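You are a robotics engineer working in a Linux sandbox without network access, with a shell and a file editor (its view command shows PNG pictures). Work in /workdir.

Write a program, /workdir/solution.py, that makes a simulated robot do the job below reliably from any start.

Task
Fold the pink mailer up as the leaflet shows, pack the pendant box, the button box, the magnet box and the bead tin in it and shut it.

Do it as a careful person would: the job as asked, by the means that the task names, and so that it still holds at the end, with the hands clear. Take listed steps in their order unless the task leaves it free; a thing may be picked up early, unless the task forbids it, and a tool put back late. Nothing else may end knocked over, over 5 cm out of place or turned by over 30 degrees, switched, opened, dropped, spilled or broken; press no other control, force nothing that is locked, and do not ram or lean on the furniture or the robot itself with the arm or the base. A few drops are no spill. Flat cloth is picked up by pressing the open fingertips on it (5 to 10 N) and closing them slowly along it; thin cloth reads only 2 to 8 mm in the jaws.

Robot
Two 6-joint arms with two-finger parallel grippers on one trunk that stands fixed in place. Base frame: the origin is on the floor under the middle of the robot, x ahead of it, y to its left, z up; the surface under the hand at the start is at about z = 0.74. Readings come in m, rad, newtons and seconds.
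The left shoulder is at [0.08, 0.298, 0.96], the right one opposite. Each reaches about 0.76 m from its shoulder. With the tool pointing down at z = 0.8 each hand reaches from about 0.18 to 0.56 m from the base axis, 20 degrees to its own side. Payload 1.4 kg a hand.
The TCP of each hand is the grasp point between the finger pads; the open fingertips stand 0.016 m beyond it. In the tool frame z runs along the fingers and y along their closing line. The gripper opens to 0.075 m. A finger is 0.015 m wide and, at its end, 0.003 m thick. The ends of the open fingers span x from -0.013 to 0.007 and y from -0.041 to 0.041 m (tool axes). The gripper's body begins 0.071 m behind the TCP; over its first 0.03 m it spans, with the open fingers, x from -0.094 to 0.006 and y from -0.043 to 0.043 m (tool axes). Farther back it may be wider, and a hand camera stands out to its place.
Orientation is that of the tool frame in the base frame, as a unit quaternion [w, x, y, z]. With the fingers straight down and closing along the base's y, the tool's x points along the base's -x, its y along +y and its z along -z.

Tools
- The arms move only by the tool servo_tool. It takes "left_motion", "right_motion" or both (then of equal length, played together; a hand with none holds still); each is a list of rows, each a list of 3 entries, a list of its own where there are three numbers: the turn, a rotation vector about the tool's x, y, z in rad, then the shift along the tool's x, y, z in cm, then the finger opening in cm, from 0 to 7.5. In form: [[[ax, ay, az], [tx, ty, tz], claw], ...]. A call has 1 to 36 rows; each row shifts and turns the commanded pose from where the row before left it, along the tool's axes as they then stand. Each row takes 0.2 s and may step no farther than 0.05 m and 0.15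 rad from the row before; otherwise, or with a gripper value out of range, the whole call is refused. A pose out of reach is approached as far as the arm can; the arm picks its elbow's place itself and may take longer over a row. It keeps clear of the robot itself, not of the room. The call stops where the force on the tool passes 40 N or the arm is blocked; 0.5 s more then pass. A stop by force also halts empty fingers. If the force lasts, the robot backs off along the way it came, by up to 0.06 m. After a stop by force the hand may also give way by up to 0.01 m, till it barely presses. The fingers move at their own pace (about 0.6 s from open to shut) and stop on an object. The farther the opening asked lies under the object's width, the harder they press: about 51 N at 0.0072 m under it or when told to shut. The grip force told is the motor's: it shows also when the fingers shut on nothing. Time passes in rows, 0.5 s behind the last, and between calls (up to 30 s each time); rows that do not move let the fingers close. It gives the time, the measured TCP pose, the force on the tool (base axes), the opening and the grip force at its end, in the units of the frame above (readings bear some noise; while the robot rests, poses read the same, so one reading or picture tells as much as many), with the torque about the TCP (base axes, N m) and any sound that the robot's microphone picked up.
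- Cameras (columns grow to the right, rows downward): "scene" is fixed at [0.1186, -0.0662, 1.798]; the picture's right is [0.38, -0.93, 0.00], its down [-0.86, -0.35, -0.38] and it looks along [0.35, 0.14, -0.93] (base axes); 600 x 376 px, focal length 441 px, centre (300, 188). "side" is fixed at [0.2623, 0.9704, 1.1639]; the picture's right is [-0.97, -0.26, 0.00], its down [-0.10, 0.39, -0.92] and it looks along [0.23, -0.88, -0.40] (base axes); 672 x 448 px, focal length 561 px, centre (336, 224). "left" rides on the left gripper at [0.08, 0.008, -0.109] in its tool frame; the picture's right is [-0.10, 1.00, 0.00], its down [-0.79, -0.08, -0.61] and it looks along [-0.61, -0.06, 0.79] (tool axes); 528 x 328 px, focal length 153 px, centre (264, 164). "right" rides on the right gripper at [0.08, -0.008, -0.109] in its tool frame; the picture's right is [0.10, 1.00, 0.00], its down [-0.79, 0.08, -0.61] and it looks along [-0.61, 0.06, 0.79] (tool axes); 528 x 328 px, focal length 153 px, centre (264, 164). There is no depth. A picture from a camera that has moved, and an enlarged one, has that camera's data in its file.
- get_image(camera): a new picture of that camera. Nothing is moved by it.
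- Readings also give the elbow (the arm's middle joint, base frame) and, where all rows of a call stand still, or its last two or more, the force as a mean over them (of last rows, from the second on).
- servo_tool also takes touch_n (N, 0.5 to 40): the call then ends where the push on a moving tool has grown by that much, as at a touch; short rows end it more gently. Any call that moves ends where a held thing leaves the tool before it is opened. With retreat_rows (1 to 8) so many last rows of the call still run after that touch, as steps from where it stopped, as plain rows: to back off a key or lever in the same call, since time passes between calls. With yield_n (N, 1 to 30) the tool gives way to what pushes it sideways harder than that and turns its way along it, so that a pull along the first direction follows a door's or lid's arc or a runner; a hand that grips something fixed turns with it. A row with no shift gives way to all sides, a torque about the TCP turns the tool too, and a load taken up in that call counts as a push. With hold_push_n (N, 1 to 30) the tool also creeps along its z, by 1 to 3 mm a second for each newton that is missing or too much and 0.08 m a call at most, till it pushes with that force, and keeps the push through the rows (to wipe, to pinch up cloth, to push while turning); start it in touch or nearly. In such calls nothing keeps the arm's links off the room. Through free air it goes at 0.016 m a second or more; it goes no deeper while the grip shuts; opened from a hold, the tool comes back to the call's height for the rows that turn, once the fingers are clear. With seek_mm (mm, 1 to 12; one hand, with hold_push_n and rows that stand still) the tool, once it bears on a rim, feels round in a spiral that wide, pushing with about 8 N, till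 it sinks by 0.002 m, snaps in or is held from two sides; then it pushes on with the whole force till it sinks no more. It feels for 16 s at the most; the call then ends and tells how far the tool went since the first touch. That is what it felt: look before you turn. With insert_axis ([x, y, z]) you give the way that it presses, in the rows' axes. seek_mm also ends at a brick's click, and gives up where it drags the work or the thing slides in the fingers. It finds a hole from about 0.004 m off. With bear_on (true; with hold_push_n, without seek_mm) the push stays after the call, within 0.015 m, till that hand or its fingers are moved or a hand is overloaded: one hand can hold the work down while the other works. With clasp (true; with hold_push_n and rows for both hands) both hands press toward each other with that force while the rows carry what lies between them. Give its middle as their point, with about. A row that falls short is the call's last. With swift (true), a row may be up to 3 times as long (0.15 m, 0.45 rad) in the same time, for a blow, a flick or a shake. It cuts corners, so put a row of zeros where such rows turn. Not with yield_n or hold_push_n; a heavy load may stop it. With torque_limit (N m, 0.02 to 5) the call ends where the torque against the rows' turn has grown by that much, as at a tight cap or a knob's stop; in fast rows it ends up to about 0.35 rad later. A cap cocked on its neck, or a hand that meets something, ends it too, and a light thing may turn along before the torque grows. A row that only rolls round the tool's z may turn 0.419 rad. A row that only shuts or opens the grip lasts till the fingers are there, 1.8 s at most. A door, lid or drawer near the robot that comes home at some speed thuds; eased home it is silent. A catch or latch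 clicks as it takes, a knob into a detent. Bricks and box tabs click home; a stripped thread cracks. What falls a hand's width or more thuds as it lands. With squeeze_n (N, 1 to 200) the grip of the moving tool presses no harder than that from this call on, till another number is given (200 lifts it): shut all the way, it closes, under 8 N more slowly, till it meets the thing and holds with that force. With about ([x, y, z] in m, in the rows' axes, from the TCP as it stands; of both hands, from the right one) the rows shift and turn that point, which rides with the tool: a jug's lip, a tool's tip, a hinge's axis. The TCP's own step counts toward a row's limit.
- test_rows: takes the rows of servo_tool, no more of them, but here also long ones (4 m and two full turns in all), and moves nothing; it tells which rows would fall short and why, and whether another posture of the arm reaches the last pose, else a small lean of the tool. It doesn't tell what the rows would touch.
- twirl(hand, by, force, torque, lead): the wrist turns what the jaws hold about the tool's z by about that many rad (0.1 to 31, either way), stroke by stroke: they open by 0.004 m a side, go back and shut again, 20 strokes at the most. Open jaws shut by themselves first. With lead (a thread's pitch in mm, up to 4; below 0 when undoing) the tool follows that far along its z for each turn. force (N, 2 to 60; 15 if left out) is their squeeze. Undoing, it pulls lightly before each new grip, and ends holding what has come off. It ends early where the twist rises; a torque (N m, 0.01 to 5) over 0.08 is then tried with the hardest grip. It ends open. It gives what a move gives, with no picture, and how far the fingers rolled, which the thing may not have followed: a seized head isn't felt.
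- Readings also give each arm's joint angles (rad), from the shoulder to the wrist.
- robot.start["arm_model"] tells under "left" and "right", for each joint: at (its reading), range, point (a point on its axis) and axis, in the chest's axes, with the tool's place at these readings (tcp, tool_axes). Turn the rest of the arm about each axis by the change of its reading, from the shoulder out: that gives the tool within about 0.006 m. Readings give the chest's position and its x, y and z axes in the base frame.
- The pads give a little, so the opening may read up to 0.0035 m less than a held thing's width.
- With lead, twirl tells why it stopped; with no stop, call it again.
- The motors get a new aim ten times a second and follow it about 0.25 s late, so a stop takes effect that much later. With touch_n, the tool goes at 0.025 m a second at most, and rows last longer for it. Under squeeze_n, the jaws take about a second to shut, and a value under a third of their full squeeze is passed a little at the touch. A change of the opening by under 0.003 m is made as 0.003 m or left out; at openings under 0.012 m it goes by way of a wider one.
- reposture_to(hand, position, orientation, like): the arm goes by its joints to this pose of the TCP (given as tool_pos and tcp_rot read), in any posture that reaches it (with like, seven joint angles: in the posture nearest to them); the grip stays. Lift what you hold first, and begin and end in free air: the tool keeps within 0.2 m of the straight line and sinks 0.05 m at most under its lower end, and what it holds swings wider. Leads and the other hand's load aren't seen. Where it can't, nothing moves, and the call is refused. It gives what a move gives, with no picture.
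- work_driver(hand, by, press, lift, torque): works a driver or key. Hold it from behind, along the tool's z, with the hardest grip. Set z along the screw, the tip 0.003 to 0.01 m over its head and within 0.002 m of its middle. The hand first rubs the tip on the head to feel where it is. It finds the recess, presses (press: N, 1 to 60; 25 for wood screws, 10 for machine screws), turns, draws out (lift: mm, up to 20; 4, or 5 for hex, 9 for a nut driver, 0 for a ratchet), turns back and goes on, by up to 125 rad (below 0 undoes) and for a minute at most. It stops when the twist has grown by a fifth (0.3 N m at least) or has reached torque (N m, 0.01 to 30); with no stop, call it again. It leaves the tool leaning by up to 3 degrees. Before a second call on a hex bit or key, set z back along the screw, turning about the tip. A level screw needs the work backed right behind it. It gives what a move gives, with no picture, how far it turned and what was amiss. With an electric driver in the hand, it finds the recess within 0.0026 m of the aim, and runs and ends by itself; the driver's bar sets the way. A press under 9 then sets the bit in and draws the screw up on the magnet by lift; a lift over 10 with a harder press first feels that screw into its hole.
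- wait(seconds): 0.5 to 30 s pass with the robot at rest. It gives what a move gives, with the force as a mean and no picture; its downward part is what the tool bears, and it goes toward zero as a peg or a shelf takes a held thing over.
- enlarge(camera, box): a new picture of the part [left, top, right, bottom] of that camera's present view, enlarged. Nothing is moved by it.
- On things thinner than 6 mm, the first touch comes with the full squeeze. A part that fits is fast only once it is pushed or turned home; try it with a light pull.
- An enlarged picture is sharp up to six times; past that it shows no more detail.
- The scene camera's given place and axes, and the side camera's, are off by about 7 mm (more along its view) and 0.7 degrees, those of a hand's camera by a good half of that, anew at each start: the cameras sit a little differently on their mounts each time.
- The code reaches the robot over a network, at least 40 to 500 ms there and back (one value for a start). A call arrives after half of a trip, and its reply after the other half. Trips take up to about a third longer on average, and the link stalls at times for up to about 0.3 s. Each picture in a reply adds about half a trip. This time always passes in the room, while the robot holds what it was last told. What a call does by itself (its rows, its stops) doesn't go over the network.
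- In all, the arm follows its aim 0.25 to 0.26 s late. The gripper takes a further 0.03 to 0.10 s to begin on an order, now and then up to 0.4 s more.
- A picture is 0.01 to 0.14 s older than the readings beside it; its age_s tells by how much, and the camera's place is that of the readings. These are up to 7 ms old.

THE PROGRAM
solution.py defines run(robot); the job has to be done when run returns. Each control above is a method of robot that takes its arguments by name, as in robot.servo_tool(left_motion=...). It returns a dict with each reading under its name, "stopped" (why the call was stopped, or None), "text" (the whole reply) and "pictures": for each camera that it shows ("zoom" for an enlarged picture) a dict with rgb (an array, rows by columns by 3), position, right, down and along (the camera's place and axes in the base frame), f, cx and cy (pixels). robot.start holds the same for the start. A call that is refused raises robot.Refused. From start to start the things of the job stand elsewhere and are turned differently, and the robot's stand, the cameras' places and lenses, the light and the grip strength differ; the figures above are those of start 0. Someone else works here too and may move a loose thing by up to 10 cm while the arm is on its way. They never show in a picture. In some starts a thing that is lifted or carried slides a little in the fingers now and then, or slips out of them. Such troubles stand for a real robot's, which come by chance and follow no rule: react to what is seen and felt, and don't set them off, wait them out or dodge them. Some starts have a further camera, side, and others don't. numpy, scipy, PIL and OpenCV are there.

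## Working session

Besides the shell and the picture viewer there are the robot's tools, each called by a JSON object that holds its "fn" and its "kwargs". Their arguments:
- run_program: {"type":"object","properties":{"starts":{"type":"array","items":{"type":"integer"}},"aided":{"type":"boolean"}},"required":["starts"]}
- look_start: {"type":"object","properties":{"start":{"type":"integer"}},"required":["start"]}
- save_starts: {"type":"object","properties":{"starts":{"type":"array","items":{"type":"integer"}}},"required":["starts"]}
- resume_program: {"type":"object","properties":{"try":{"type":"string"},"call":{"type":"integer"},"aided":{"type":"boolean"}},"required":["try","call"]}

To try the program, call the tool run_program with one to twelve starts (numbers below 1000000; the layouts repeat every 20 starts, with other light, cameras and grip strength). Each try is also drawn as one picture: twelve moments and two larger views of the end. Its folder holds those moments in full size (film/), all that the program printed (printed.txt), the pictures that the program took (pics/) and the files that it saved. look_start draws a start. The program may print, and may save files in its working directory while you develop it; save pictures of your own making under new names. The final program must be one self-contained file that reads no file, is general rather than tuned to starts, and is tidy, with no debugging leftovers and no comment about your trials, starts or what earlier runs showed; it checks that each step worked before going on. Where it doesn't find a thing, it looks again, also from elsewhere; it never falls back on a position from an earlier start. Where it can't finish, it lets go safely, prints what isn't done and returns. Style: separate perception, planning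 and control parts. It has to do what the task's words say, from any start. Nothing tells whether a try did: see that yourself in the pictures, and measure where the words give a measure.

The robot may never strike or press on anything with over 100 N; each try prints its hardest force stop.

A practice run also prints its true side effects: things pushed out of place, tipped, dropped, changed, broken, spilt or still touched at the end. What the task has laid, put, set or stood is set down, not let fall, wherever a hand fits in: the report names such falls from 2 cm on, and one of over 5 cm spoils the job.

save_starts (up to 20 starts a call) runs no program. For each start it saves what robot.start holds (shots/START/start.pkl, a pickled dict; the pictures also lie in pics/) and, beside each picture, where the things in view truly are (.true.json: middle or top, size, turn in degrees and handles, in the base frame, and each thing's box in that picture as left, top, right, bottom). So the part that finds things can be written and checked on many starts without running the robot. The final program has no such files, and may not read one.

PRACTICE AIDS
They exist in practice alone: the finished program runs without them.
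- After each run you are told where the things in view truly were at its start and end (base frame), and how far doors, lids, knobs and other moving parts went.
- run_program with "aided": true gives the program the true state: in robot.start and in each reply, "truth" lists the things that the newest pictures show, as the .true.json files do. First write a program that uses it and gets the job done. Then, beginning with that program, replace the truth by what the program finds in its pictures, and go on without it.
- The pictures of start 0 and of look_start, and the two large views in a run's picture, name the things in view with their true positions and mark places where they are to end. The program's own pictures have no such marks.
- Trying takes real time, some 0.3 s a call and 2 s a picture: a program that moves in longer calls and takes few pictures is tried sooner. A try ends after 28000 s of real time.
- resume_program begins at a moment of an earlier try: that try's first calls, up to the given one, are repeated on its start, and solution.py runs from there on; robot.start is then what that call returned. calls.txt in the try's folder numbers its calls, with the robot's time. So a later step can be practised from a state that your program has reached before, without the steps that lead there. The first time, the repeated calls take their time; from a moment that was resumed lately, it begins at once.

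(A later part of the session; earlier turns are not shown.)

```bash
cd /workdir && cat src/60_fold.py && sed -n 300,330p runs/095_start104/log.txt | cut -c1-220
```

```text
BACK_PLACE, FRONT_PLACE = 345.0, 445.0  # how far ahead the blank lies while that wall is raised


class Folding(Packing):
    """Steps 1 to 5 of the leaflet."""

    def pin_base(self, hand):
        self.pin(hand, *((20, 22, 16, 0) if hand == "right" else (-15, -12, 18, 20)), (-4 * SIDE[hand], 0, -26))

    def lift_edge(self, hand, push=8.0, w=50.0):
        """Lifts a flat inner wall by the friction of one finger's pad against its edge, till it stays off the table."""
        arms, s, radius, edge = self.arms, SIDE[hand], 77.5, INNER_EDGE - 4
        finger, y = -s, -22 * s
        if hand == "left":
            self.place_blank()
        else:
            self.bring_to(FRONT_PLACE)
        self.pin_base(OTHER[hand])

        def at(out, up, inward=0.0, upward=0.0, lean=10.0):
            pose = self.box.tool((s * out, y, up), (-s * tan(lean), 0, -1), FRONTWARD, w, finger)
            return self.exerting(hand, pose, (-s * inward, 0, upward), finger)

        def lifted(a):
            along, across = np.interp(a, (0, 15, 35, 45, 60), (push, 14, 14, 8, 3)), 1.8 * min(1, a / 20)
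            r = np.interp(a, (38, 55), (radius, 73))
            return at(edge - radius + r * cos(a), table + r * sin(a),
                      along * cos(a) + across * sin(a), across * cos(a) - along * sin(a), np.interp(a, (0, 25, 36, 55), (10, 2, 2, 20)))

        arms.go(hand, at(INNER_EDGE + 10, 100), at(INNER_EDGE + 10, 10))
        table = 0.0
        for _ in range(4):
            arms.go(hand, at(INNER_EDGE + 9, table), at(INNER_EDGE + 9, table, 0, -7), speed=50)
            table += (arms.force(hand)[2] - 8) / 3
            say(self, "table %.1f" % table, (hand, finger))
            if arms.force(hand)[2] > 5:
                break
        arms.go(hand, at(INNER_EDGE + 7, table, 2, -2), at(edge, table, 3, -3), at(edge, table, push, -4), speed=50)
        say(self, "edge", (hand, finger))
        arms.go(hand, at(edge, table, push, -2), *[lifted(a) for a in (2, 5, 10, 20, 30)], speed=70)
        say(self, "lift 30", (hand, finger))
        arms.go(hand, *[lifted(a) for a in (37, 42, 47, 52, 57)], speed=40)
        arms.wait(2)
        say(self, "lifted", (hand, finger))
        arms.go(hand, at(235, 65, lean=22), at(255, 75, lean=22), at(260, 130, lean=20))
        self.lift_off(OTHER[hand])
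        self.box.folds[hand + " inner"] = 20

    def turn_edge(self, hand):
        """Pinches the inner wall and turns it up. The push along it keeps the next fold from bending instead."""
        arms, box, s = self.arms, self.box, SIDE[hand]
        outer, top, inner = (box.folds[name] for name in side_panels(hand)[:3])
        w = np.interp(outer + top + inner, (11, 17), (43, 35))  # the lower finger passes between the table and the edge
        ready = on_edge(box, hand, max(top + inner, 30 - outer), w, outer)
        aside = offset(box, ready, (s * 45, 0, 0))
        arms.go(hand, shifted(aside, 70 * UP), aside)
        arms.settle(hand, aside)
        say(self, "beside", (hand, -s))
        if arms.force(hand)[2] > 4:  # a fingertip that bears on the table would dig in
            arms.shift(hand, (2 - arms.lag(hand)[2]) * UP)
        arms.shift(hand, ready.p - aside.p, speed=60)
        say(self, "astride", (hand, -s))
        self.busy.add(hand)
        arms.go(hand, ready._replace(w=0.0), squeeze_n=FULL_SQUEEZE)
        self.check_grip(hand)
        self.pin_base(OTHER[hand])
        arms.go(hand, *[self.exerting(hand, on_edge(box, hand, a), -12 * vec(s * cos(a), 0, sin(a))) for a in (32, 45, 60, 73)], speed=70)
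        arms.wait(2)
        say(self, "turned", hand, OTHER[hand])
        arms.go(hand, on_edge(box, hand, 60), on_edge(box, hand, 45), speed=100)
        self.let_go(hand, depth=35)
        self.lift_off(OTHER[hand])
        box.folds.update(zip(side_panels(hand), (0, 0, 38)))

    def crease_side(self, hand):
        inner = hand + " inner"
        if self.box.folds[inner] < 30:
            self.achieve(inner, 11, 7, self.lift_edge, hand)
            self.box.folds[inner] = min(self.box.folds[inner], 25)  # some of what shows may lie in the next folds
            self.achieve(inner, 30, 24, self.turn_edge, hand)

    def carry(self, x):
        """Moves the blank by the left hand's hold on its inner wall."""
        self.box = in_place(self.box, x)
        self.arms.go("left", on_handle(self.box), speed=100)
        self.arms.settle("left", on_handle(self.box), rounds=1)
        say(self, "carried", "left")

    def bring_to(self, x):
        if not is_near(self.box, in_place(self.box, x), 20, 6):
            self.grip("left", on_handle(self.box))
            self.carry(x)
            self.let_go("left")
            self.look()

    def crease_wall(self, wall):
        self.grip("left", on_handle(self.box))
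        self.carry(FRONT_PLACE if wall == "front" else self.first_place().origin[0])
        self.crease_by_ear(wall, 66)
        if wall == "back":
            self.carry(BACK_PLACE)
        self.let_go("left")

    def crease_by_ear(self, wall, goal, bend=45.0, slope=17.0):
        """The left hand lifts the blank, so that the right one can pinch an ear and turn the wall up by it."""
        arms, box = self.arms, self.box
        ready = offset(box, on_ear(box, wall, 0, bend, 50, 6), (6, 0, 0))
        aside = offset(box, ready, (50, 0, 8))
        arms.move({"left": [on_handle(box), on_handle(box, 0, slope)], "right": [shifted(aside, 110 * UP), shifted(aside, 60 * UP)]})
        tipped(self, slope)
        arms.go("right", aside, ready, speed=100)
        say(self, "astride", "left", "right")
        moving(self, wall)
        tipped(self, 0)
        arms.move({"left": [on_handle(box)], "right": [on_ear(box, wall, 0, bend, 50, 2)]}, speed=120)
        self.busy.add("right")
        arms.go("right", *[on_ear(box, wall, 0, bend, w, 2) for w in (40, 30, 20, 10)], on_ear(box, wall, 0, bend), squeeze_n=FULL_SQUEEZE)
        arms.wait(0.5)
        self.check_grip("right")
        say(self, "ear held", "left", "right")
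        arms.go("right", *[shifted(on_ear(box, wall, a, bend), -UP) for a in np.linspace(0, goal, 9)[1:]], speed=100)
        arms.wait(3)
        say(self, wall + " creased", "left", "right")
        rest = (goal - 15) * 0.62
        arms.go("right", on_ear(box, wall, rest + 15, bend), on_ear(box, wall, rest + 4, bend - 12), speed=100)
        self.let_go("right", depth=38)
        box.folds.update({wall: rest - 3, f"right {wall} ear": 0.7 * (bend - 15)})
        moving(self)

    def overfold(self, wall, pose_at, goal, force):
        """The right hand presses a wall down toward the base, harder while it stands too high, till the fold has taken a set."""
        arms, side = self.arms, 1 if wall == "back" else -1
        pressing = self.exerting("right", pose_at(goal), force * vec(0, -0.3 * side, -1))
        arms.go("right", self.exerting("right", pose_at(141), force / 2 * vec(0, -0.5 * side, -1)), pressing, speed=40)
        for _ in range(6):
            high = height_over_wall(self.box, wall, goal, arms.tip("right")) - 4.5
            say(self, "high %.0f" % high, "right")
            arms.go("right", shifted(pressing, -np.clip(1.5 * high, -4, 10) * UP), speed=40)
        arms.wait(2)
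        say(self, "dwelt", "right", "left")

    def lean_lid(self, hand, goal, way):
        """Turns the upright back wall to an angle by a wing of its lid: forward (way 1) or back (way -1)."""
        arms, box, s = self.arms, self.box, SIDE[hand]
        ready = against_wing(box, hand, box.folds["back"] - 10 * way, way)
        arms.go(hand, offset(box, ready, (s * 60, 0, 10)), ready)
        moving(self, "back")
        arms.go(hand, against_wing(box, hand, goal, way), speed=60)
        say(self, "leant", hand)
        arms.go(hand, ready, offset(box, ready, (s * 60, 0, 10)))
        box.folds["back"] = min(goal, 91)
        moving(self)

    def raise_back(self):
        self.bring_to(BACK_PLACE)
        arms, box, start = self.arms, self.box, self.box.folds["back"]

        def at(a):
            return behind_back_wall(box, a)

        self.pin("left", -145, 0, 28)
        under = at(start - 8)
        arms.go("right", offset(box, under, (150, -60, 50)), offset(box, under, (120, 0, 0)), under)
        moving(self, "back")
        angles = [start + 5] + [a for a in (45, 60, 70, 80, 90, 100, 110, 118, 125, 132) if a > start + 10]
        arms.go("right", *[self.exerting("right", at(a), np.interp(a, (100, 132), (1.3, 4)) * vec(0, -sin(a), cos(a))) for a in angles], speed=120)
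        say(self, "back 132", "right")
        self.overfold("back", at, 154, 11)
        arms.go("right", *[at(a) for a in (132, 125, 118, 105, 90, 75)], offset(box, at(75), (170, 0, 0)))
        box.folds.update({"back": 91, "left back ear": -22, "right back ear": -22})
        moving(self)
        self.lift_off("left")

    def tilt_back(self):
        """Leans the lid back, out of the wrists' way."""
        self.pin("left", -145, 0, 28)
        self.lean_lid("right", 81, -1)
        self.lift_off("left")

    def raise_front(self):
        self.bring_to(FRONT_PLACE)
        arms, box, start = self.arms, self.box, self.box.folds["front"]

        def at(a):
            return before_front_wall(box, a)

        self.pin("left", -145, 0, 28)
        arms.go("right", offset(box, at(start), (0, -10, 100)), offset(box, at(start), (0, -18, 25)), offset(box, at(start), (0, -14, 0)))
        moving(self, "front")
        angles = [start] + [a for a in (45, 58, 70, 80, 90, 105, 120, 132) if a > start + 5]
        arms.go("right", *[self.exerting("right", at(a), 4 * vec(0, sin(a), cos(a))) for a in angles], speed=80)
        say(self, "front 132", "right")
        self.overfold("front", at, 155, 10)
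        arms.go("right", *[at(a) for a in (130, 110, 90, 75)], offset(box, at(75), (0, -10, 80)))
        box.folds.update({"front": 87, "left front ear": -12, "right front ear": -8})
        moving(self)
        self.lift_off("left")

    def push_round(self, hand, pose_at, start, goal, dwell):
        """Takes a fingertip along an arc against a fold, harder if it lags, and stays at its end while the fold takes a set."""
        arms, force = self.arms, 2.0
        angles = np.linspace(start, goal, 2 + int(abs(goal - start) / 26))

        def along(a):
            return unit(fingertip(pose_at(a + 1)) - fingertip(pose_at(a)))

        self.track()
        for first, last in zip(angles, angles[1:]):
            arms.go(hand, *[loaded(hand, pose_at(a), force * along(a)) for a in ((first + last) / 2, last)], speed=70)
            self.track()
            force = np.clip(force + 0.15 * (fingertip(pose_at(last)) - arms.tip(hand)) @ along(last), 1, 6)
            say(self, "pushed to %d f%.1f" % (last, force), hand)
        arms.settle(hand, pose_at(goal))
        arms.wait(dwell)
        say(self, "dwelt", hand, OTHER[hand])

    def start_back_ear(self, hand, goal=105.0):
        self.hold(OTHER[hand])
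        arms, box, s = self.arms, self.box, SIDE[hand]
        start = box.folds[hand + " back ear"] - 8
        behind = under_wing(box, hand, start, 22)
        arms.go(hand, offset(box, behind, (s * 65, 0, 100)), offset(box, behind, (s * 60, 0, 20)), behind)
        moving(self, hand + " back ear")
        self.push_round(hand, lambda a: under_wing(box, hand, a), start, goal, 2)
        clear = under_wing(box, hand, 45, 12)
        arms.go(hand, under_wing(box, hand, 75), clear, offset(box, clear, (s * 45, 0, 25)), offset(box, clear, (s * 60, -20, 80)))
        box.folds[hand + " back ear"] = 56
        moving(self)

    def fold_ear(self, hand, wall):
        self.hold(OTHER[hand])
        arms, box, ear = self.arms, self.box, f"{hand} {wall} ear"
        start = box.folds[ear]
        goal = (167 if wall == "back" else 150) + (4 if start > 72 else 0)
        ready = outside_ear(box, hand, wall, min(start, 80), 13)
        arms.go(hand, offset(box, backed(ready, 80), (0, 0, 30)), backed(ready, 70), ready)
        moving(self, ear)
        self.push_round(hand, lambda a: outside_ear(box, hand, wall, a), start, goal, 4)
        clear = outside_ear(box, hand, wall, 85, 10)
        arms.go(hand, *[outside_ear(box, hand, wall, a) for a in (130, 110, 95)], clear, backed(clear, 80), speed=120)
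        box.folds[ear] = 93
        moving(self)

    def right_back_wall(self, hand):
        self.hold(OTHER[hand])
        self.lean_lid(hand, 88, 1)

    def crease_outer(self, hand, goal=78.0):
        """Turns the outer wall up by the creased inner one."""
        self.hold(OTHER[hand])
        arms, box, s = self.arms, self.box, SIDE[hand]
        fold = box.folds[hand + " top"] + box.folds[hand + " inner"]
        self.grip(hand, on_inner(box, hand, box.folds[hand + " outer"], max(fold, 30)))
        moving(self, hand + " outer")
        angles = np.linspace(0, goal, 8)[1:]
        self.against_hold(hand, [on_inner(box, hand, a, 34 - a / 6) for a in angles], [1.5 * vec(-s * sin(a), 0, cos(a)) for a in angles], speed=120)
        arms.wait(3)
        say(self, "outer creased", hand, OTHER[hand])
        self.against_hold(hand, [on_inner(box, hand, a, 34 - a / 6) for a in (66, 55, 44)], (0, 0, 0), speed=120)
        self.let_go(hand, depth=35)
        say(self, "let go", hand)
        box.folds.update(with_side(box, hand, 37, 32).folds)
        moving(self)

    def roll_side(self, hand):
        """Raises the outer wall, turns the inner one over the ears, and squeezes the two together."""
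        arms, box, s = self.arms, self.box, SIDE[hand]
        ready = offset(box, scooping(box, hand, 42), (s * 100, 0, 0))
        arms.go(hand, offset(box, ready, (0, 0, 60)), ready)
        moving(self, hand + " outer")
        self.against_hold(hand, [scooping(box, hand, 42)], (-s * 1.5, 0, 0), -s, speed=100)
        say(self, "scoop", (hand, -s), OTHER[hand])
        self.against_hold(hand, [scooping(box, hand, a) for a in (52, 62, 72, 81, 90)], [(-s * f, 0, 0) for f in (2, 2.5, 3, 3.5, 4)], -s, speed=70)
        say(self, "scooped", (hand, -s), OTHER[hand])
        self.track()
        self.against_hold(hand, [squeezing(box, hand, fold) for fold in (95, 105, 120, 135, 150, 160)], (-s * 3, 0, 0), -s, speed=70)
        self.track()
        self.against_hold(hand, [over_side_wall(box, hand, w, z) for w, z in ((26, 27), (16, 24))], (-s * 1, 0, 0), speed=60)
        self.track()
        say(self, "rolled", hand, OTHER[hand])
        moving(self)

    def press_wall(self, hand, z, force, w, roll, **options):
        """The palm bears on a rolled wall. The more the hand is rolled, the harder its inner fingertip pushes outward."""
        pose = loaded(hand, over_side_wall(self.box, hand, w, z, roll), -force * UP, point=PALM)
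        self.arms.go(hand, self.exerting(hand, pose, (SIDE[hand] * 0.7 * roll, 0, 0), SIDE[hand]), speed=40, may_stop=True, **options)
        say(self, "press %s" % ((z, force, w, roll),), hand)

    def press_home(self, hand):
        self.press_wall(hand, 9, 6, 16, 2)
        self.arms.wait(1)
        say(self, "pressed home", hand)
        self.arms.go(hand, over_side_wall(self.box, hand, 16, 13), over_side_wall(self.box, hand, 16, 22), speed=60)
        say(self, "eased", hand)

    def lock_side(self, hand):
        """Presses the rolled wall down till its tab stands on the base, squeezes the tab over its slot, and lets it sink in.

        The roll widens as it goes down, and so the fingers have to be a little open for that."""
        self.hold(OTHER[hand])
        arms, box = self.arms, self.box
        if box.folds[hand + " outer"] < 80:
            arms.heard = ""
            self.roll_side(hand)
        else:
            arms.go(hand, backed(over_side_wall(box, hand, 50, 30), 80), over_side_wall(box, hand, 50, 30))
        self.busy.add(hand)
        for squeeze, force in ((25, 7), (40, 4), (25, 12)):
            self.press_wall(hand, 20, 0, 13, 3)
            self.press_wall(hand, 14, 0, 13, 3)
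            self.press_wall(hand, 9, force, 16.5, 4)
            for _ in range(2):
                self.press_wall(hand, 9, force, 0, 1, squeeze_n=squeeze)
                arms.wait(1.5)
                say(self, "press waited", hand)
                self.press_wall(hand, 9, force, 0, 6)
                self.press_wall(hand, 9, force, 13.5, 6, squeeze_n=FULL_SQUEEZE)
                arms.wait(1)
                if "click" in arms.heard:
                    self.press_home(hand)
                    box.folds.update({name: 90.0 for name in side_panels(hand)})
                    self.locked += side_panels(hand)
                    return
        self.press_wall(hand, 22, 0, 16, 0)
        raise Failure("the tab of the %s wall did not click home" % hand)

    def raise_walls(self):
        """The front and back walls. The inner walls are creased first, since the hands hold the blank by them."""
        self.crease_side("left")
        self.achieve("back", 20, 18, self.crease_wall, "back")
        self.achieve("back", 87, 80, self.raise_back)
        if self.box.folds["back"] > 85:
            self.attempt(self.tilt_back)
            self.look("back")
        self.achieve("front", 20, 18, self.crease_wall, "front")
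        self.crease_side("right")
        self.achieve("front", 80, 76, self.raise_front)

    def fold_ears(self, hand):
        self.achieve(hand + " back ear", 35, 30, self.start_back_ear, hand)
        self.achieve(hand + " back ear", 88, 75, self.fold_ear, hand, "back")
        self.achieve(hand + " front ear", 84, 75, self.fold_ear, hand, "front")

    def build_side(self, hand):
        for _ in range(3):
            self.achieve(hand + " outer", 28, 24, self.crease_outer, hand)
            if not self.locked:
                self.achieve("back", 85, 78, self.right_back_wall, hand)
            if self.attempt(self.lock_side, hand):
                self.let_go(hand, depth=55)
                self.look()
                return
            self.box.folds.update({hand + " outer": 51, hand + " top": 38, hand + " inner": 71})
            self.look(hand + " outer", hand + " inner")
        raise Failure("could not lock the %s wall" % hand)
   see 422 (433,3,-91.1) sc 0.72 miss [-0.7 -1.1] 0.1 RO=36/0
== checkpoint rside-lockside422 call 422 t594
424 t600 scoop |r 122,-11,40 lag 2,0,-2 F 2,0,0 w62 |l -76,10,38 lag 4,2,2 F 1,0,-1 w9 |box 1,-2,2 +0 t0 | RT=3 RO=80 RFE=91 RI=43
425 t603 scooped |r 79,10,62 lag -6,-6,2 F 7,0,2 w68 |l -77,10,37 lag 16,4,5 F -7,-1,3 w9 |box 0,4,5 +4 t2 | RT=11 RI=76 RO=90
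   [427] stopped in row 2 (right hand): the held thing left the tool; the commanded pose is now the measured one
   [428] stopped in row 2 (right hand): the held thing left the tool; the commanded pose is now the measured one
429 t608 rolled |r 73,16,28 lag 2,-3,-3 F 1,-2,5 w15 att -1.4 told -1.0,32,0 O90.3 T48.5 tab 68.5,5.7 |l -79,11,39 lag 3,0,0 F -2,1,-1 w9 |box -2,1,2 +2 t1 | RI=124 LI=87 LT=93 RT=48
430 t610 press (20, 0, 13, 3) |r 77,17,23 lag 15,-6,-5 F -2,-2,4 w12 att 1.2 told 5.1,32,-0 O90.4 T54.0 tab 73.1,4.8 |box -1,1,2 +2 t1 | RI=123 RBE=90 RT=54
431 t610 press (14, 0, 13, 3) |r 79,16,17 lag 13,-5,-5 F -2,-1,4 w12 att 1.6 told 5.1,32,-0 O90.3 T55.2 tab 73.8,4.6 |box 1,-1,2 +1 t0 | 
432 t611 press (9, 7, 16.5, 4) |r 81,15,14 lag 20,-13,-12 F -5,-3,21 w16 att 2.7 told 7.5,30,-0 O89.7 T70.4 tab 72.3,3.2 |box 1,0,2 +1 t1 | RI=106 RT=70
433 t612 press (9, 7, 0, 1) |r 80,15,14 lag 9,-11,-12 F -1,-5,22 w9 att 0.9 told 2.6,30,0 O90.1 T69.9 tab 76.9,3.0 |box 1,0,2 +1 t1 | RI=110
434 t614 press waited |r 80,15,14 lag 9,-11,-12 F -1,-3,22 w9 att 1.0 told 2.6,30,0 O90.1 T69.8 tab 77.0,3.0 |box 1,0,2 +1 t1 | 
435 t616 press (9, 7, 0, 6) |r 82,14,13 lag 27,-13,-11 F 1,-6,20 w9 att 3.8 told 10.7,30,-0 O90.3 T71.9 tab 76.9,2.8 |box 1,0,2 +1 t0 | RI=108
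   [436] heard: click
436 t616 press (9, 7, 13.5, 6) |r 84,15,12 lag 26,-14,-11 F -5,-4,17 w13 att 5.2 told 10.7,30,-0 O89.7 T80.7 tab 76.4,1.8 |box 1,0,2 +1 t0 | RI=99 RT=81
438 t619 press (9, 6, 16, 2) |r 78,17,13 lag 14,-12,-11 F -3,-5,16 w16 att 1.5 told 4.1,30,-0 O89.6 T84.5 tab 75.6,1.4 |box 2,0,2 +1 t0 | RI=95 RT=84
439 t621 pressed home |r 79,17,13 lag 14,-12,-11 F -4,-3,15 w16 att 1.5 told 4.1,30,-0 O89.6 T84.8 tab 75.6,1.4 |box 2,0,2 +2 t0 | 
440 t622 eased |r 81,12,20 lag -1,1,2 F 1,-1,-1 w16 att 0.5 told 0.0,32,0 O89.7 T84.8 tab 75.6,1.4 |box 2,-1,2 +1 t0 | 
   free right 0.6 0.2
   see 445 (434,-1,-90.4) sc 0.76 miss [-0.9 -1.3] 0.4 RT=90/85 RI=90/95
== checkpoint ready call 445 t626
   free right 1.0 0.4
   see 449 (415,1,-90.3) sc 0.74 miss [-0.5 -0.8] 0.2 RT=90/85 RI=90/95
454 t634 rim |r 80,-31,77 lag 20,-17,-19 F 1,0,14 | 
455 t636 pressed rim |r 80,-32,77 lag 20,-17,-19 F 1,1,14 att -32.7 told -26.0,17,-3 O90.0 T84.8 tab 75.6,1.3 |box -2,-1,2 +0 t0 | 
456 t637 pressed, off |r 82,-33,186 lag -1,2,1 F 0,0,-2 att -32.7 told -32.7,22,-0 O90.0 T84.8 tab 75.6,1.3? |box -2,-1,2 +0 t0 | 
458 t640 press (9, 6, 16, 2) |l -85,10,14 lag -7,-5,-11 F -2,-8,25 w16 att 2.6 told 4.1,30,-0 O90.3 T92.4 tab 77.0,0.4 |box -2,0,2 -1 t0 | 
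459 t642 pressed home |l -85,10,14 lag -7,-5,-11 F -1,-5,23 w16 att 2.4 told 4.1,30,-0 O90.3 T92.4 tab 77.0,0.4 |box -2,0,2 -1 t0 | 
460 t643 eased |l -80,12,20 lag 0,1,2 F 0,0,-2 w16 att 0.1 told -0.0,32,-0 O89.7 T91.4 tab 75.7,0.6 |box -2,0,1 -1 t0 | 
   free left 1.3 0.3
   free right 1.1 0.3
```

```bash
cd /workdir && for s in 118 110 109 108 115 104; do echo == $s; grep -n "pressed home\|pressed rim\|pressed, off\|eased" runs/095_start$s/log.txt | cut -c1-170; done; cat src/50_moves.py
```

```text
== 118
98:139 t243 back creased |l -204,23,35 lag -1,1,-1 F 1,-1,1 |r 91,52,44 lag 3,1,-4 F 0,1,2 w3 |box -2,-4,2 -0 t1 | BW=62
129:188 t373 front creased |l -206,24,36 lag 0,0,-2 F -1,0,3 |r 92,-57,53 lag 3,0,-4 F 0,-1,3 w3 |box -4,-1,2 +1 t0 | FW=64
203:292 t598 outer creased |l -95,-14,131 lag 8,4,1 F -2,-1,1 |r 58,-55,45 lag -3,0,2 F 0,1,0 w2 |box -2,-1,2 -0 t0 | LI=27 LO=74
226:321 t654 pressed home |l -81,17,14 lag -11,-12,-11 F 3,-3,15 w16 att 2.6 told 4.1,30,-0 O89.6 T84.6 tab 75.6,1.4 |box -4,0,2 +0 t0 | 
227:322 t656 eased |l -82,13,21 lag 2,0,1 F 0,0,0 w16 att 0.5 told 0.0,32,0 O89.6 T84.7 tab 75.6,1.4 |box -4,0,2 +0 t1 | 
269:375 t766 outer creased |r 95,-15,134 lag -8,5,-2 F 3,0,1 |l -75,12,38 lag 6,0,1 F -1,1,-1 w9 |box -1,-1,2 -0 t1 | RI=27
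287:397 t806 pressed home |r 82,18,16 lag 10,-13,-14 F -5,-3,20 w16 att 2.8 told 4.1,30,-0 O89.6 T94.8 tab 76.4,0.2 |box 3,-1,2 +2 t0 | 
288:398 t808 eased |r 82,14,20 lag -2,-1,2 F 0,0,-1 w16 att 0.8 told -0.0,32,-0 O89.7 T94.5 tab 75.6,0.2 |box 3,-1,2 +2 t0 | 
295:413 t830 pressed rim |r 80,-29,80 lag 19,-20,-22 F 0,0,16 att -32.9 told -26.0,17,-3 O90.3 T94.2 tab 75.6,0.2 | 
296:414 t831 pressed, off |r 81,-29,189 lag 0,1,2 F 1,0,-2 att -32.3 told -32.9,23,0 O90.3 T94.2 tab 75.6,0.2? | LID=-1
298:417 t837 pressed home |l -85,10,12 lag -7,-5,-9 F 0,-3,18 w16 att 2.3 told 4.1,30,-0 O89.9 T92.6 tab 76.9,0.4 |box -4,-1,2 +0 t0 | 
299:418 t838 eased |l -80,11,21 lag 0,2,1 F 1,1,-1 w16 att 0.1 told 0.0,32,-0 O89.6 T91.7 tab 75.7,0.6 |box -4,-1,1 +0 t0 | 
== 110
109:167 t233 back creased |l -201,24,37 lag -3,0,-3 F 1,-1,2 w2 |r 94,51,40 lag 1,2,0 F -1,1,0 w3 |box 3,-6,4 -2 t2 | BW=62
140:217 t334 front creased |l -206,23,36 lag 1,1,-2 F 0,-1,0 |r 95,-56,50 lag 0,-1,-1 F 0,-2,1 w3 |box -2,-2,2 +1 t0 | FW=61
214:320 t526 outer creased |l -96,-11,134 lag 9,1,-1 F -2,-1,1 w2 |r 62,-54,43 lag -6,1,3 F 2,0,0 w2 |box 0,-2,2 +0 t0 | LI=27 LT=-0 LO=73 LFE=90
236:348 t574 pressed home |l -81,19,15 lag -11,-14,-13 F 4,-4,24 w16 att 2.7 told 4.1,30,-0 O89.6 T94.9 tab 76.7,0.2 |box -2,1,2 -1 t0 | 
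237:349 t575 eased |l -81,14,19 lag 1,-1,3 F 1,1,0 w16 att 0.9 told 0.0,32,0 O89.6 T93.6 tab 75.7,0.3 |box -2,1,2 -1 t0 | 
279:402 t671 outer creased |r 96,-14,132 lag -9,3,0 F 4,-2,1 w2 |l -75,11,38 lag 6,0,1 F 0,2,0 w9 |box 2,-2,2 +1 t0 | RI=28
298:425 t707 pressed home |r 82,19,14 lag 11,-14,-11 F -4,-3,16 w16 att 2.5 told 4.1,30,-0 O89.6 T91.0 tab 75.7,0.6 |box 4,-1,2 +1 t0 | 
299:426 t708 eased |r 83,13,19 lag -4,0,3 F 0,-1,-2 w16 att 1.3 told -0.0,32,0 O89.6 T91.0 tab 75.7,0.6 |box 4,-2,2 +1 t0 | 
306:441 t727 pressed rim |r 85,-30,76 lag 16,-19,-18 F 0,1,11 att -31.2 told -25.9,17,-3 O89.7 T90.9 tab 75.6,0.6 |box 1,-2,2 -0 t0 | 
307:442 t728 pressed, off |r 85,-31,186 lag 0,1,0 F 0,0,-1 att -30.6 told -31.2,22,-1 O89.7 T90.9 tab 75.6,0.6? |box 1,-2,2 -0 t0 | LID=-1
309:445 t733 pressed home |l -84,10,14 lag -8,-5,-11 F 0,-6,27 w16 att 2.5 told 4.1,30,-0 O90.3 T92.4 tab 76.7,0.4 |box -1,0,2 -1 t0 | 
310:446 t734 eased |l -80,12,21 lag 0,1,1 F 1,1,-2 w16 att -0.2 told -0.0,32,-0 O89.7 T91.5 tab 75.6,0.6 |box -1,0,1 -1 t0 | LT=92
== 109
104:160 t231 back creased |l -202,21,38 lag -1,3,-2 F 0,-1,2 w2 |r 91,54,44 lag 4,-1,-4 F -2,0,2 w3 |box 2,-5,2 -1 t1 | BW=62 LO=0
135:210 t331 front creased |l -202,22,39 lag -1,2,-1 F 1,0,0 w2 |r 95,-58,49 lag 0,1,1 F 0,-3,1 w3 |box 3,2,4 +1 t2 | FW=62
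209:315 t534 outer creased |l -97,-12,135 lag 10,2,-3 F -1,1,1 w2 |r 62,-54,46 lag -4,-1,1 F 2,-1,2 w2 | LI=27 LO=71
232:344 t583 pressed home |l -81,19,16 lag -12,-14,-13 F 5,-2,18 w16 att 2.6 told 4.1,30,-0 O89.6 T94.9 tab 76.8,0.2 |box -3,0,2 -0 t0 | 
233:345 t584 eased |l -81,14,21 lag 1,-1,1 F 1,1,0 w16 att 0.7 told -0.0,32,0 O89.6 T93.5 tab 75.6,0.3 |box -3,0,2 -0 t0 | BW=88
277:405 t692 outer creased |r 98,-12,131 lag -11,2,1 F 3,-1,3 w2 |l -73,11,39 lag 6,0,0 F -1,0,-1 w8 |box 3,-1,2 +0 t0 | RI=26
297:429 t732 pressed home |r 81,18,15 lag 11,-13,-13 F -4,-2,20 w16 att 2.8 told 4.1,30,-0 O89.6 T94.5 tab 75.7,0.2 |box 2,3,2 +2 t0 | 
298:430 t733 eased |r 81,12,21 lag -1,1,1 F -1,2,-1 w16 att 0.7 told -0.0,32,-0 O89.7 T94.5 tab 75.7,0.2 |box 2,3,2 +2 t0 | 
305:443 t750 pressed rim |r 79,-30,79 lag 21,-19,-21 F 1,0,14 att -33.2 told -26.0,17,-3 O90.3 T94.2 tab 75.6,0.2 | 
306:444 t751 pressed, off |r 79,-31,188 lag 0,2,2 F 0,1,-1 att -32.9 told -33.2,22,-0 O90.3 T94.2 tab 75.6,0.2? | BW=89
308:447 t756 pressed home |l -85,11,14 lag -8,-6,-11 F -1,-5,26 w16 att 2.6 told 4.1,30,-0 O90.3 T92.6 tab 76.7,0.4 |box -3,2,1 -2 t0 | 
309:448 t757 eased |l -79,11,21 lag 0,2,1 F 1,1,-1 w16 att 0.0 told -0.0,32,-0 O89.7 T91.8 tab 75.7,0.5 |box -3,2,1 -2 t0 | 
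== 108
101:157 t187 back creased |l -204,23,36 lag -1,1,-2 F 0,-1,1 w2 |r 91,53,44 lag 3,-1,-4 F 0,2,2 w3 |box 1,-4,2 -1 t0 | BW=64 LO=0
132:206 t277 front creased |l -207,26,36 lag 1,-2,-1 F -1,0,2 w2 |r 93,-59,53 lag 2,2,-4 F 1,-2,3 w3 |box -4,3,1 -0 t0 | FW=61
206:311 t455 outer creased |l -101,-10,133 lag 14,0,-1 F -3,0,4 w2 |r 60,-55,46 lag -2,1,0 F 3,2,3 w2 |box 0,0,2 -0 t1 | LI=34 LO=67
228:339 t498 pressed home |l -79,18,16 lag -13,-14,-14 F 5,-5,26 w16 att 2.2 told 4.1,30,-0 O89.6 T94.9 tab 76.7,0.2 |box -1,1,2 -2 t0 | 
229:340 t499 eased |l -81,14,21 lag 1,-1,1 F 1,-1,-1 w16 att 0.5 told -0.0,32,-0 O89.6 T94.3 tab 75.6,0.2 |box -1,0,2 -2 t0 | 
271:395 t589 outer creased |r 93,-12,134 lag -6,2,-1 F 2,-1,0 w2 |l -74,11,38 lag 6,0,1 F 0,1,0 w9 |box 3,-1,2 -1 t0 | RI=24 RT=-1
291:419 t623 pressed home |r 81,18,15 lag 11,-14,-13 F -4,-3,18 w16 att 2.4 told 4.1,30,-0 O89.6 T91.8 tab 75.6,0.5 |box 3,2,2 +2 t0 | RI=88 RT=92
292:420 t624 eased |r 83,13,21 lag -3,0,1 F 0,1,0 w16 att 0.9 told 0.0,32,0 O89.6 T92.2 tab 75.7,0.5 |box 3,2,2 +2 t0 | 
299:433 t638 pressed rim |r 80,-30,80 lag 20,-19,-21 F 0,-2,15 att -32.7 told -26.0,17,-3 O90.3 T92.0 tab 75.6,0.4 | 
300:434 t640 pressed, off |r 79,-29,189 lag 1,-1,1 F 0,2,-1 att -32.4 told -32.7,22,-0 O90.3 T91.9 tab 75.5,0.4? | 
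302:437 t644 pressed home |l -84,9,13 lag -8,-4,-10 F -1,-6,29 w16 att 2.5 told 4.1,30,-0 O90.3 T92.5 tab 76.8,0.4 |box 0,2,1 -1 t0 | 
303:438 t645 eased |l -80,11,20 lag 0,2,2 F -1,0,-2 w16 att 0.1 told 0.0,32,-0 O89.6 T91.4 tab 75.6,0.6 |box -1,2,2 -1 t0 | LT=91
== 115
109:163 t207 back creased |l -202,24,36 lag -3,0,-3 F 2,-1,1 w2 |r 92,53,43 lag 3,-1,-3 F -2,1,0 w3 |box 3,-6,3 -1 t1 | BW=63 LO=-0
140:213 t300 front creased |l -204,25,35 lag -1,-1,-1 F 0,-1,2 w2 |r 93,-55,52 lag 2,-2,-3 F 1,-2,2 w3 |box -2,1,2 +1 t1 | LO=-0 FW=62
214:317 t480 outer creased |l -96,-14,133 lag 9,4,-1 F -3,-1,1 w2 |r 61,-56,45 lag -4,-2,1 F 1,0,0 w2 |box -1,-3,2 -0 t0 | LI=27 LT=-0 LO=73
237:346 t525 pressed home |l -81,17,15 lag -11,-12,-12 F 4,-1,19 w16 att 2.8 told 4.1,30,-0 O89.6 T94.9 tab 76.7,0.2 |box -4,1,2 -1 t0 | 
238:347 t526 eased |l -82,13,21 lag 2,0,1 F 1,2,-1 w16 att 0.8 told 0.0,32,0 O89.6 T94.1 tab 75.7,0.3 |box -3,1,2 -1 t0 | 
280:401 t618 outer creased |r 93,-13,134 lag -6,3,-1 F 2,-1,1 w2 |l -75,10,37 lag 6,1,2 F 0,-1,0 w8 |box 0,-2,2 +1 t0 | RI=25
299:424 t652 pressed home |r 80,17,14 lag 12,-12,-11 F -5,-4,17 w16 att 2.5 told 4.2,30,-0 O89.6 T92.9 tab 75.7,0.4 |box 2,-1,2 +2 t0 | 
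300:425 t653 eased |r 83,12,20 lag -3,1,2 F -2,0,-1 w16 att 0.8 told 0.0,32,0 O89.7 T92.7 tab 75.7,0.4 |box 2,-1,2 +2 t0 | 
307:439 t671 pressed rim |r 83,-30,77 lag 17,-18,-18 F 1,1,13 att -31.6 told -26.0,17,-3 O89.8 T92.6 tab 75.6,0.4 |box -1,-2,2 +1 t0 | 
308:440 t672 pressed, off |r 84,-31,186 lag -1,1,1 F 1,1,-1 att -30.8 told -31.6,22,-0 O89.8 T92.6 tab 75.6,0.4? |box -1,-2,2 +1 t0 | BW=89 LID=-2
310:443 t677 pressed home |l -85,9,13 lag -7,-4,-10 F -1,-6,24 w16 att 2.3 told 4.1,30,-0 O90.3 T92.0 tab 76.8,0.4 |box -3,-1,1 -1 t0 | 
311:444 t678 eased |l -80,12,21 lag 1,1,1 F 0,-2,0 w16 att 0.2 told 0.0,32,-0 O89.6 T90.9 tab 75.6,0.7 |box -3,0,1 -1 t0 | LT=91
== 104
124:177 t202 back creased |l -204,23,35 lag -1,1,-2 F 0,0,1 w2 |r 91,52,43 lag 4,1,-3 F -1,1,2 w3 |box 0,-4,2 -1 t0 | BW=63 LO=0
155:226 t287 front creased |l -206,23,37 lag 0,1,-2 F 1,0,2 w2 |r 95,-55,47 lag 0,-1,2 F 0,-1,0 w3 |box -1,-4,4 +1 t2 | FW=62
232:333 t462 outer creased |l -95,-12,135 lag 8,2,-2 F -2,-1,1 w2 |r 60,-56,45 lag -2,0,1 F 0,0,0 w2 |box 0,-3,2 -0 t1 | LI=27 LT=-0 FW=89 LO=73 LFE=90
255:362 t504 pressed home |l -80,19,16 lag -12,-14,-13 F 4,-1,19 w16 att 2.5 told 4.1,30,-0 O89.6 T94.6 tab 75.6,0.2 |box -1,0,2 -1 t0 | 
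256:363 t505 eased |l -80,13,20 lag 1,0,2 F 1,0,-1 w16 att 0.2 told 0.0,32,0 O89.6 T94.5 tab 75.6,0.2 |box -2,-2,2 -1 t0 | 
297:416 t589 outer creased |r 95,-13,132 lag -8,3,0 F 2,2,3 w2 |l -76,10,38 lag 5,0,1 F -2,-2,0 w9 |box 0,-3,2 -0 t1 | RI=28
316:439 t621 pressed home |r 79,17,13 lag 14,-12,-11 F -4,-3,15 w16 att 1.5 told 4.1,30,-0 O89.6 T84.8 tab 75.6,1.4 |box 2,0,2 +2 t0 | 
317:440 t622 eased |r 81,12,20 lag -1,1,2 F 1,-1,-1 w16 att 0.5 told 0.0,32,0 O89.7 T84.8 tab 75.6,1.4 |box 2,-1,2 +1 t0 | 
324:455 t636 pressed rim |r 80,-32,77 lag 20,-17,-19 F 1,1,14 att -32.7 told -26.0,17,-3 O90.0 T84.8 tab 75.6,1.3 |box -2,-1,2 +0 t0 | 
325:456 t637 pressed, off |r 82,-33,186 lag -1,2,1 F 0,0,-2 att -32.7 told -32.7,22,-0 O90.0 T84.8 tab 75.6,1.3? |box -2,-1,2 +0 t0 | 
327:459 t642 pressed home |l -85,10,14 lag -7,-5,-11 F -1,-5,23 w16 att 2.4 told 4.1,30,-0 O90.3 T92.4 tab 77.0,0.4 |box -2,0,2 -1 t0 | 
328:460 t643 eased |l -80,12,20 lag 0,1,2 F 0,0,-2 w16 att 0.1 told -0.0,32,-0 O89.7 T91.4 tab 75.7,0.6 |box -2,0,1 -1 t0 | 


FOLDING_PLACE, PACKING_PLACE = 430.0, 415.0  # how far ahead the mailer is held once its walls stand


class Moves:
    """The moves that several steps share. Places and directions are given in the mailer's frame."""

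    def __init__(self, robot):
        self.arms = Arms(robot)
        self.eyes = Eyes(self.arms)
        self.box = self.table = self.clear = None
        self.items, self.packed, self.doubts = {}, 0, []
        self.locked = []  # the panels of the finished side walls
        self.busy = set()  # the hands that hold or press the mailer
        self.holder = self.held = self.held_at = None  # the hand that keeps it in place, its pose, and where it grips

    def exerting(self, hand, pose, force, finger=0):
        return loaded(hand, pose, self.box.direction(force), finger)

    def step_aside(self, poses):
        """Takes hands to poses in free air. One that is stopped, or whose command has gone astray, goes again alone and more slowly."""
        stopped = poses and self.arms.move({hand: [pose] for hand, pose in poses.items()}, may_stop=True)
        for hand, pose in poses.items():
            log("   free %s %.1f %.1f" % (hand, np.linalg.norm(self.arms.lag(hand)), np.linalg.norm(turn_between(self.arms.told[hand].R, self.arms.as_read(hand).R))))
            astray = np.linalg.norm(self.arms.lag(hand)) > 10
            if astray:
                self.arms.reset(hand)
            if stopped or astray:
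                self.arms.go(hand, pose, speed=100, spin=20, may_stop=True)

    def look(self, *doubtful):
        """Takes the free hands aside and looks at the mailer. If it doesn't show, both hands let go and look from elsewhere."""
        for lookout in (None, None) + LOOKOUTS:
            free = [hand for hand in HANDS if hand not in self.busy]
            self.step_aside({hand: over_table(hand, *lookout) if lookout else at_rest(self.box, hand) for hand in free})
            box = self.eyes.follow(self.box, doubtful, self.locked, free)
            if box:
                self.box = box
                self.held_at = self.holder and box.local(self.arms.tip(self.holder))
                return
            self.withdraw(*self.busy)
        raise Failure("lost sight of the mailer")

    def achieve(self, panel, good, enough, step, *arguments):
        """Repeats a step till the cameras show its fold at a good angle. At the last try, enough will do."""
        for _ in range(3):
            if self.box.folds[panel] >= good:
                return
            self.attempt(step, *arguments)
            self.look(panel)
        if self.box.folds[panel] < enough:
            raise Failure("the %s stays at %.0f degrees" % (panel, self.box.folds[panel]))

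    def attempt(self, step, *arguments):
        """Tells whether a step went through. If not, both hands draw back."""
        try:
            step(*arguments)
            return True
        except Failure as failure:
            print("Drawing back:", failure)
            self.withdraw(*HANDS)
            return False

    def withdraw(self, *hands):
        """Opens the fingers and draws them back along their own way, whatever they touch.

        The hand that holds goes last. A hand that the other arm kept from leaving goes once more."""
        arms, goals = self.arms, {}
        for hand in sorted(hands, key=lambda hand: (hand == self.holder, hand in self.busy)):
            pose = arms.pose(hand)
            w = max(pose.w, 36) if hand in self.busy else pose.w
            goals[hand] = shifted(backed(pose, 75, w), 50 * UP)
            for goal in (backed(pose, 2, w), backed(pose, 70, w), goals[hand]):
                arms.go(hand, goal, speed=100, may_stop=True)
                say(self, "withdrew", hand)
            self.release(hand)
        for hand, goal in goals.items():
            if np.linalg.norm(arms.pose(hand).p - goal.p) > 40:
                arms.go(hand, goal, speed=100, may_stop=True)

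    def release(self, hand):
        self.busy.discard(hand)
        if hand == self.holder:
            self.holder = None

    def pin(self, hand, x, y, lean, forward=0, force=(0, 0, -24), above=80):
        """Presses the card to the table with shut fingers."""
        pose = pinning(self.box, hand, x, y, lean, forward)
        self.arms.go(hand, shifted(pose, above * UP), shifted(pose, 12 * UP))
        self.arms.go(hand, pose, self.exerting(hand, pose, force), speed=60)
        say(self, "pin", hand)

    def grip(self, hand, pose, w=44.0, depth=50.0):
        """Comes in along the open fingers and shuts them on the card."""
        self.arms.go(hand, shifted(backed(pose, depth + 5, w), 40 * UP), backed(pose, depth, w), backed(pose, 0, w))
        self.busy.add(hand)
        self.arms.go(hand, pose, squeeze_n=FULL_SQUEEZE)
        say(self, "gripped", hand)
        self.check_grip(hand)

    def check_grip(self, hand):
        log("   w %.1f" % self.arms.as_read(hand).w)
        if not 0.5 < self.arms.as_read(hand).w < 13:
            raise Failure("the %s hand has no hold of the card" % hand)

    def let_go(self, hand, w=36.0, depth=45.0):
        pose = self.arms.pose(hand)
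        self.arms.go(hand, backed(pose, 0, w))
        self.arms.go(hand, backed(pose, depth, w), shifted(backed(pose, depth + 5, w), 45 * UP))
        self.release(hand)

    def lift_off(self, *hands, height=110):
        poses = {hand: self.arms.pose(hand)._replace(w=self.arms.aim(hand).w) for hand in hands}
        self.arms.move({hand: [shifted(pose, 3 * UP), shifted(pose, height * UP)] for hand, pose in poses.items()})
        self.busy -= set(hands)

    def hold(self, hand, x=FOLDING_PLACE):
        """Holds the mailer in place by a finished side wall, or else by the front wall."""
        def grasp(box):
            return on_side_wall(box, hand, 0, 12, 46) if hand + " outer" in self.locked else on_front_wall(box, hand)

        if self.holder != hand:
            self.grip(hand, grasp(self.box))
            if self.holder:
                self.let_go(self.holder)
            self.holder, self.held_at = hand, None
        goal = in_place(self.box, x)
        if not is_near(self.box, goal, 12, 3):
            self.arms.go(hand, grasp(goal), speed=100)
            self.box, self.held_at = goal, None
        if self.held_at is None:
            self.held = self.arms.aim(hand)
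            self.look()

    def track(self):
        """The mailer goes with the hand that holds it."""
        self.box.origin[:2] += (self.arms.tip(self.holder) - self.box.world(self.held_at))[:2]

    def against_hold(self, hand, poses, forces, finger=0, **options):
        """Takes a hand through poses in which it exerts these forces, while the other hand bears them."""
        forces = np.broadcast_to(forces, (len(poses), 3))
        self.arms.move({hand: [self.exerting(hand, pose, force, finger) for pose, force in zip(poses, forces)],
                        self.holder: [self.exerting(self.holder, self.held, -force) for force in forces]}, **options)

    def slide(self, goal, press=6.0):
        """Drags the flat blank to a new place with a fingertip of each hand."""
        arms, start = self.arms, self.box
        steps = 2 + int(max(abs(wrap(goal.yaw - start.yaw)) / 12, np.linalg.norm(goal.origin - start.origin) / 45))
        stages = slide_stages(start, goal, steps)
        spots = {hand: finger_spot(hand, stages, self.table.front) for hand in HANDS}
        ways = {hand: [Pose(stage.world(spots[hand]), axes((0.1, 0.33 * s, -1), (-1, 0, 0)), 0.0) for stage in stages]
                for hand, s in SIDE.items()}
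        ways = {hand: [shifted(pose, -pose.R @ FINGERTIP) for pose in way] for hand, way in ways.items()}
        arms.move({hand: [shifted(way[0], 100 * UP), shifted(way[0], 12 * UP)] for hand, way in ways.items()})
        bias = {hand: 0 * UP for hand in HANDS}
        for _ in range(4):
            arms.move({hand: [loaded(hand, shifted(way[0], bias[hand]), -press / 2 * UP)] for hand, way in ways.items()}, speed=50)
            say(self, "slide down", *HANDS)
            bias = {hand: bias[hand] - (2.5 if arms.force(hand)[2] < 3 else 0) * UP for hand in HANDS}
            if min(arms.force(hand)[2] for hand in HANDS) >= 3:
                break
        bias = {hand: bias[hand] - 1.5 * UP for hand in HANDS}
        for k in list(range(1, steps)) + [steps - 1] * 2:
            misses = {hand: (fingertip(way[k]) - arms.tip(hand)) * (1, 1, 0) for hand, way in ways.items()}
            if k == steps - 1 and max(map(np.linalg.norm, misses.values())) < 4:
                break
            poses = {}
            for hand, way in ways.items():
                bias[hand] = bias[hand] + np.clip((arms.force(hand)[2] - press - 2) / 3.5, -2, 2) * UP
                poses[hand] = [loaded(hand, shifted(way[k], bias[hand] + 2 * UP), press * (0.7 * unit(way[k].p - way[k - 1].p) - UP))]
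            arms.move(poses, speed=100)
            for hand, way in ways.items():
                bias[hand] = bias[hand] + np.clip(0.7 * (fingertip(way[k]) - arms.tip(hand)), -10, 10) * (1, 1, 0)
            self.box = stages[k]
            say(self, "slid", *HANDS)
        self.box = stages[-1]
        self.lift_off(*HANDS)
```

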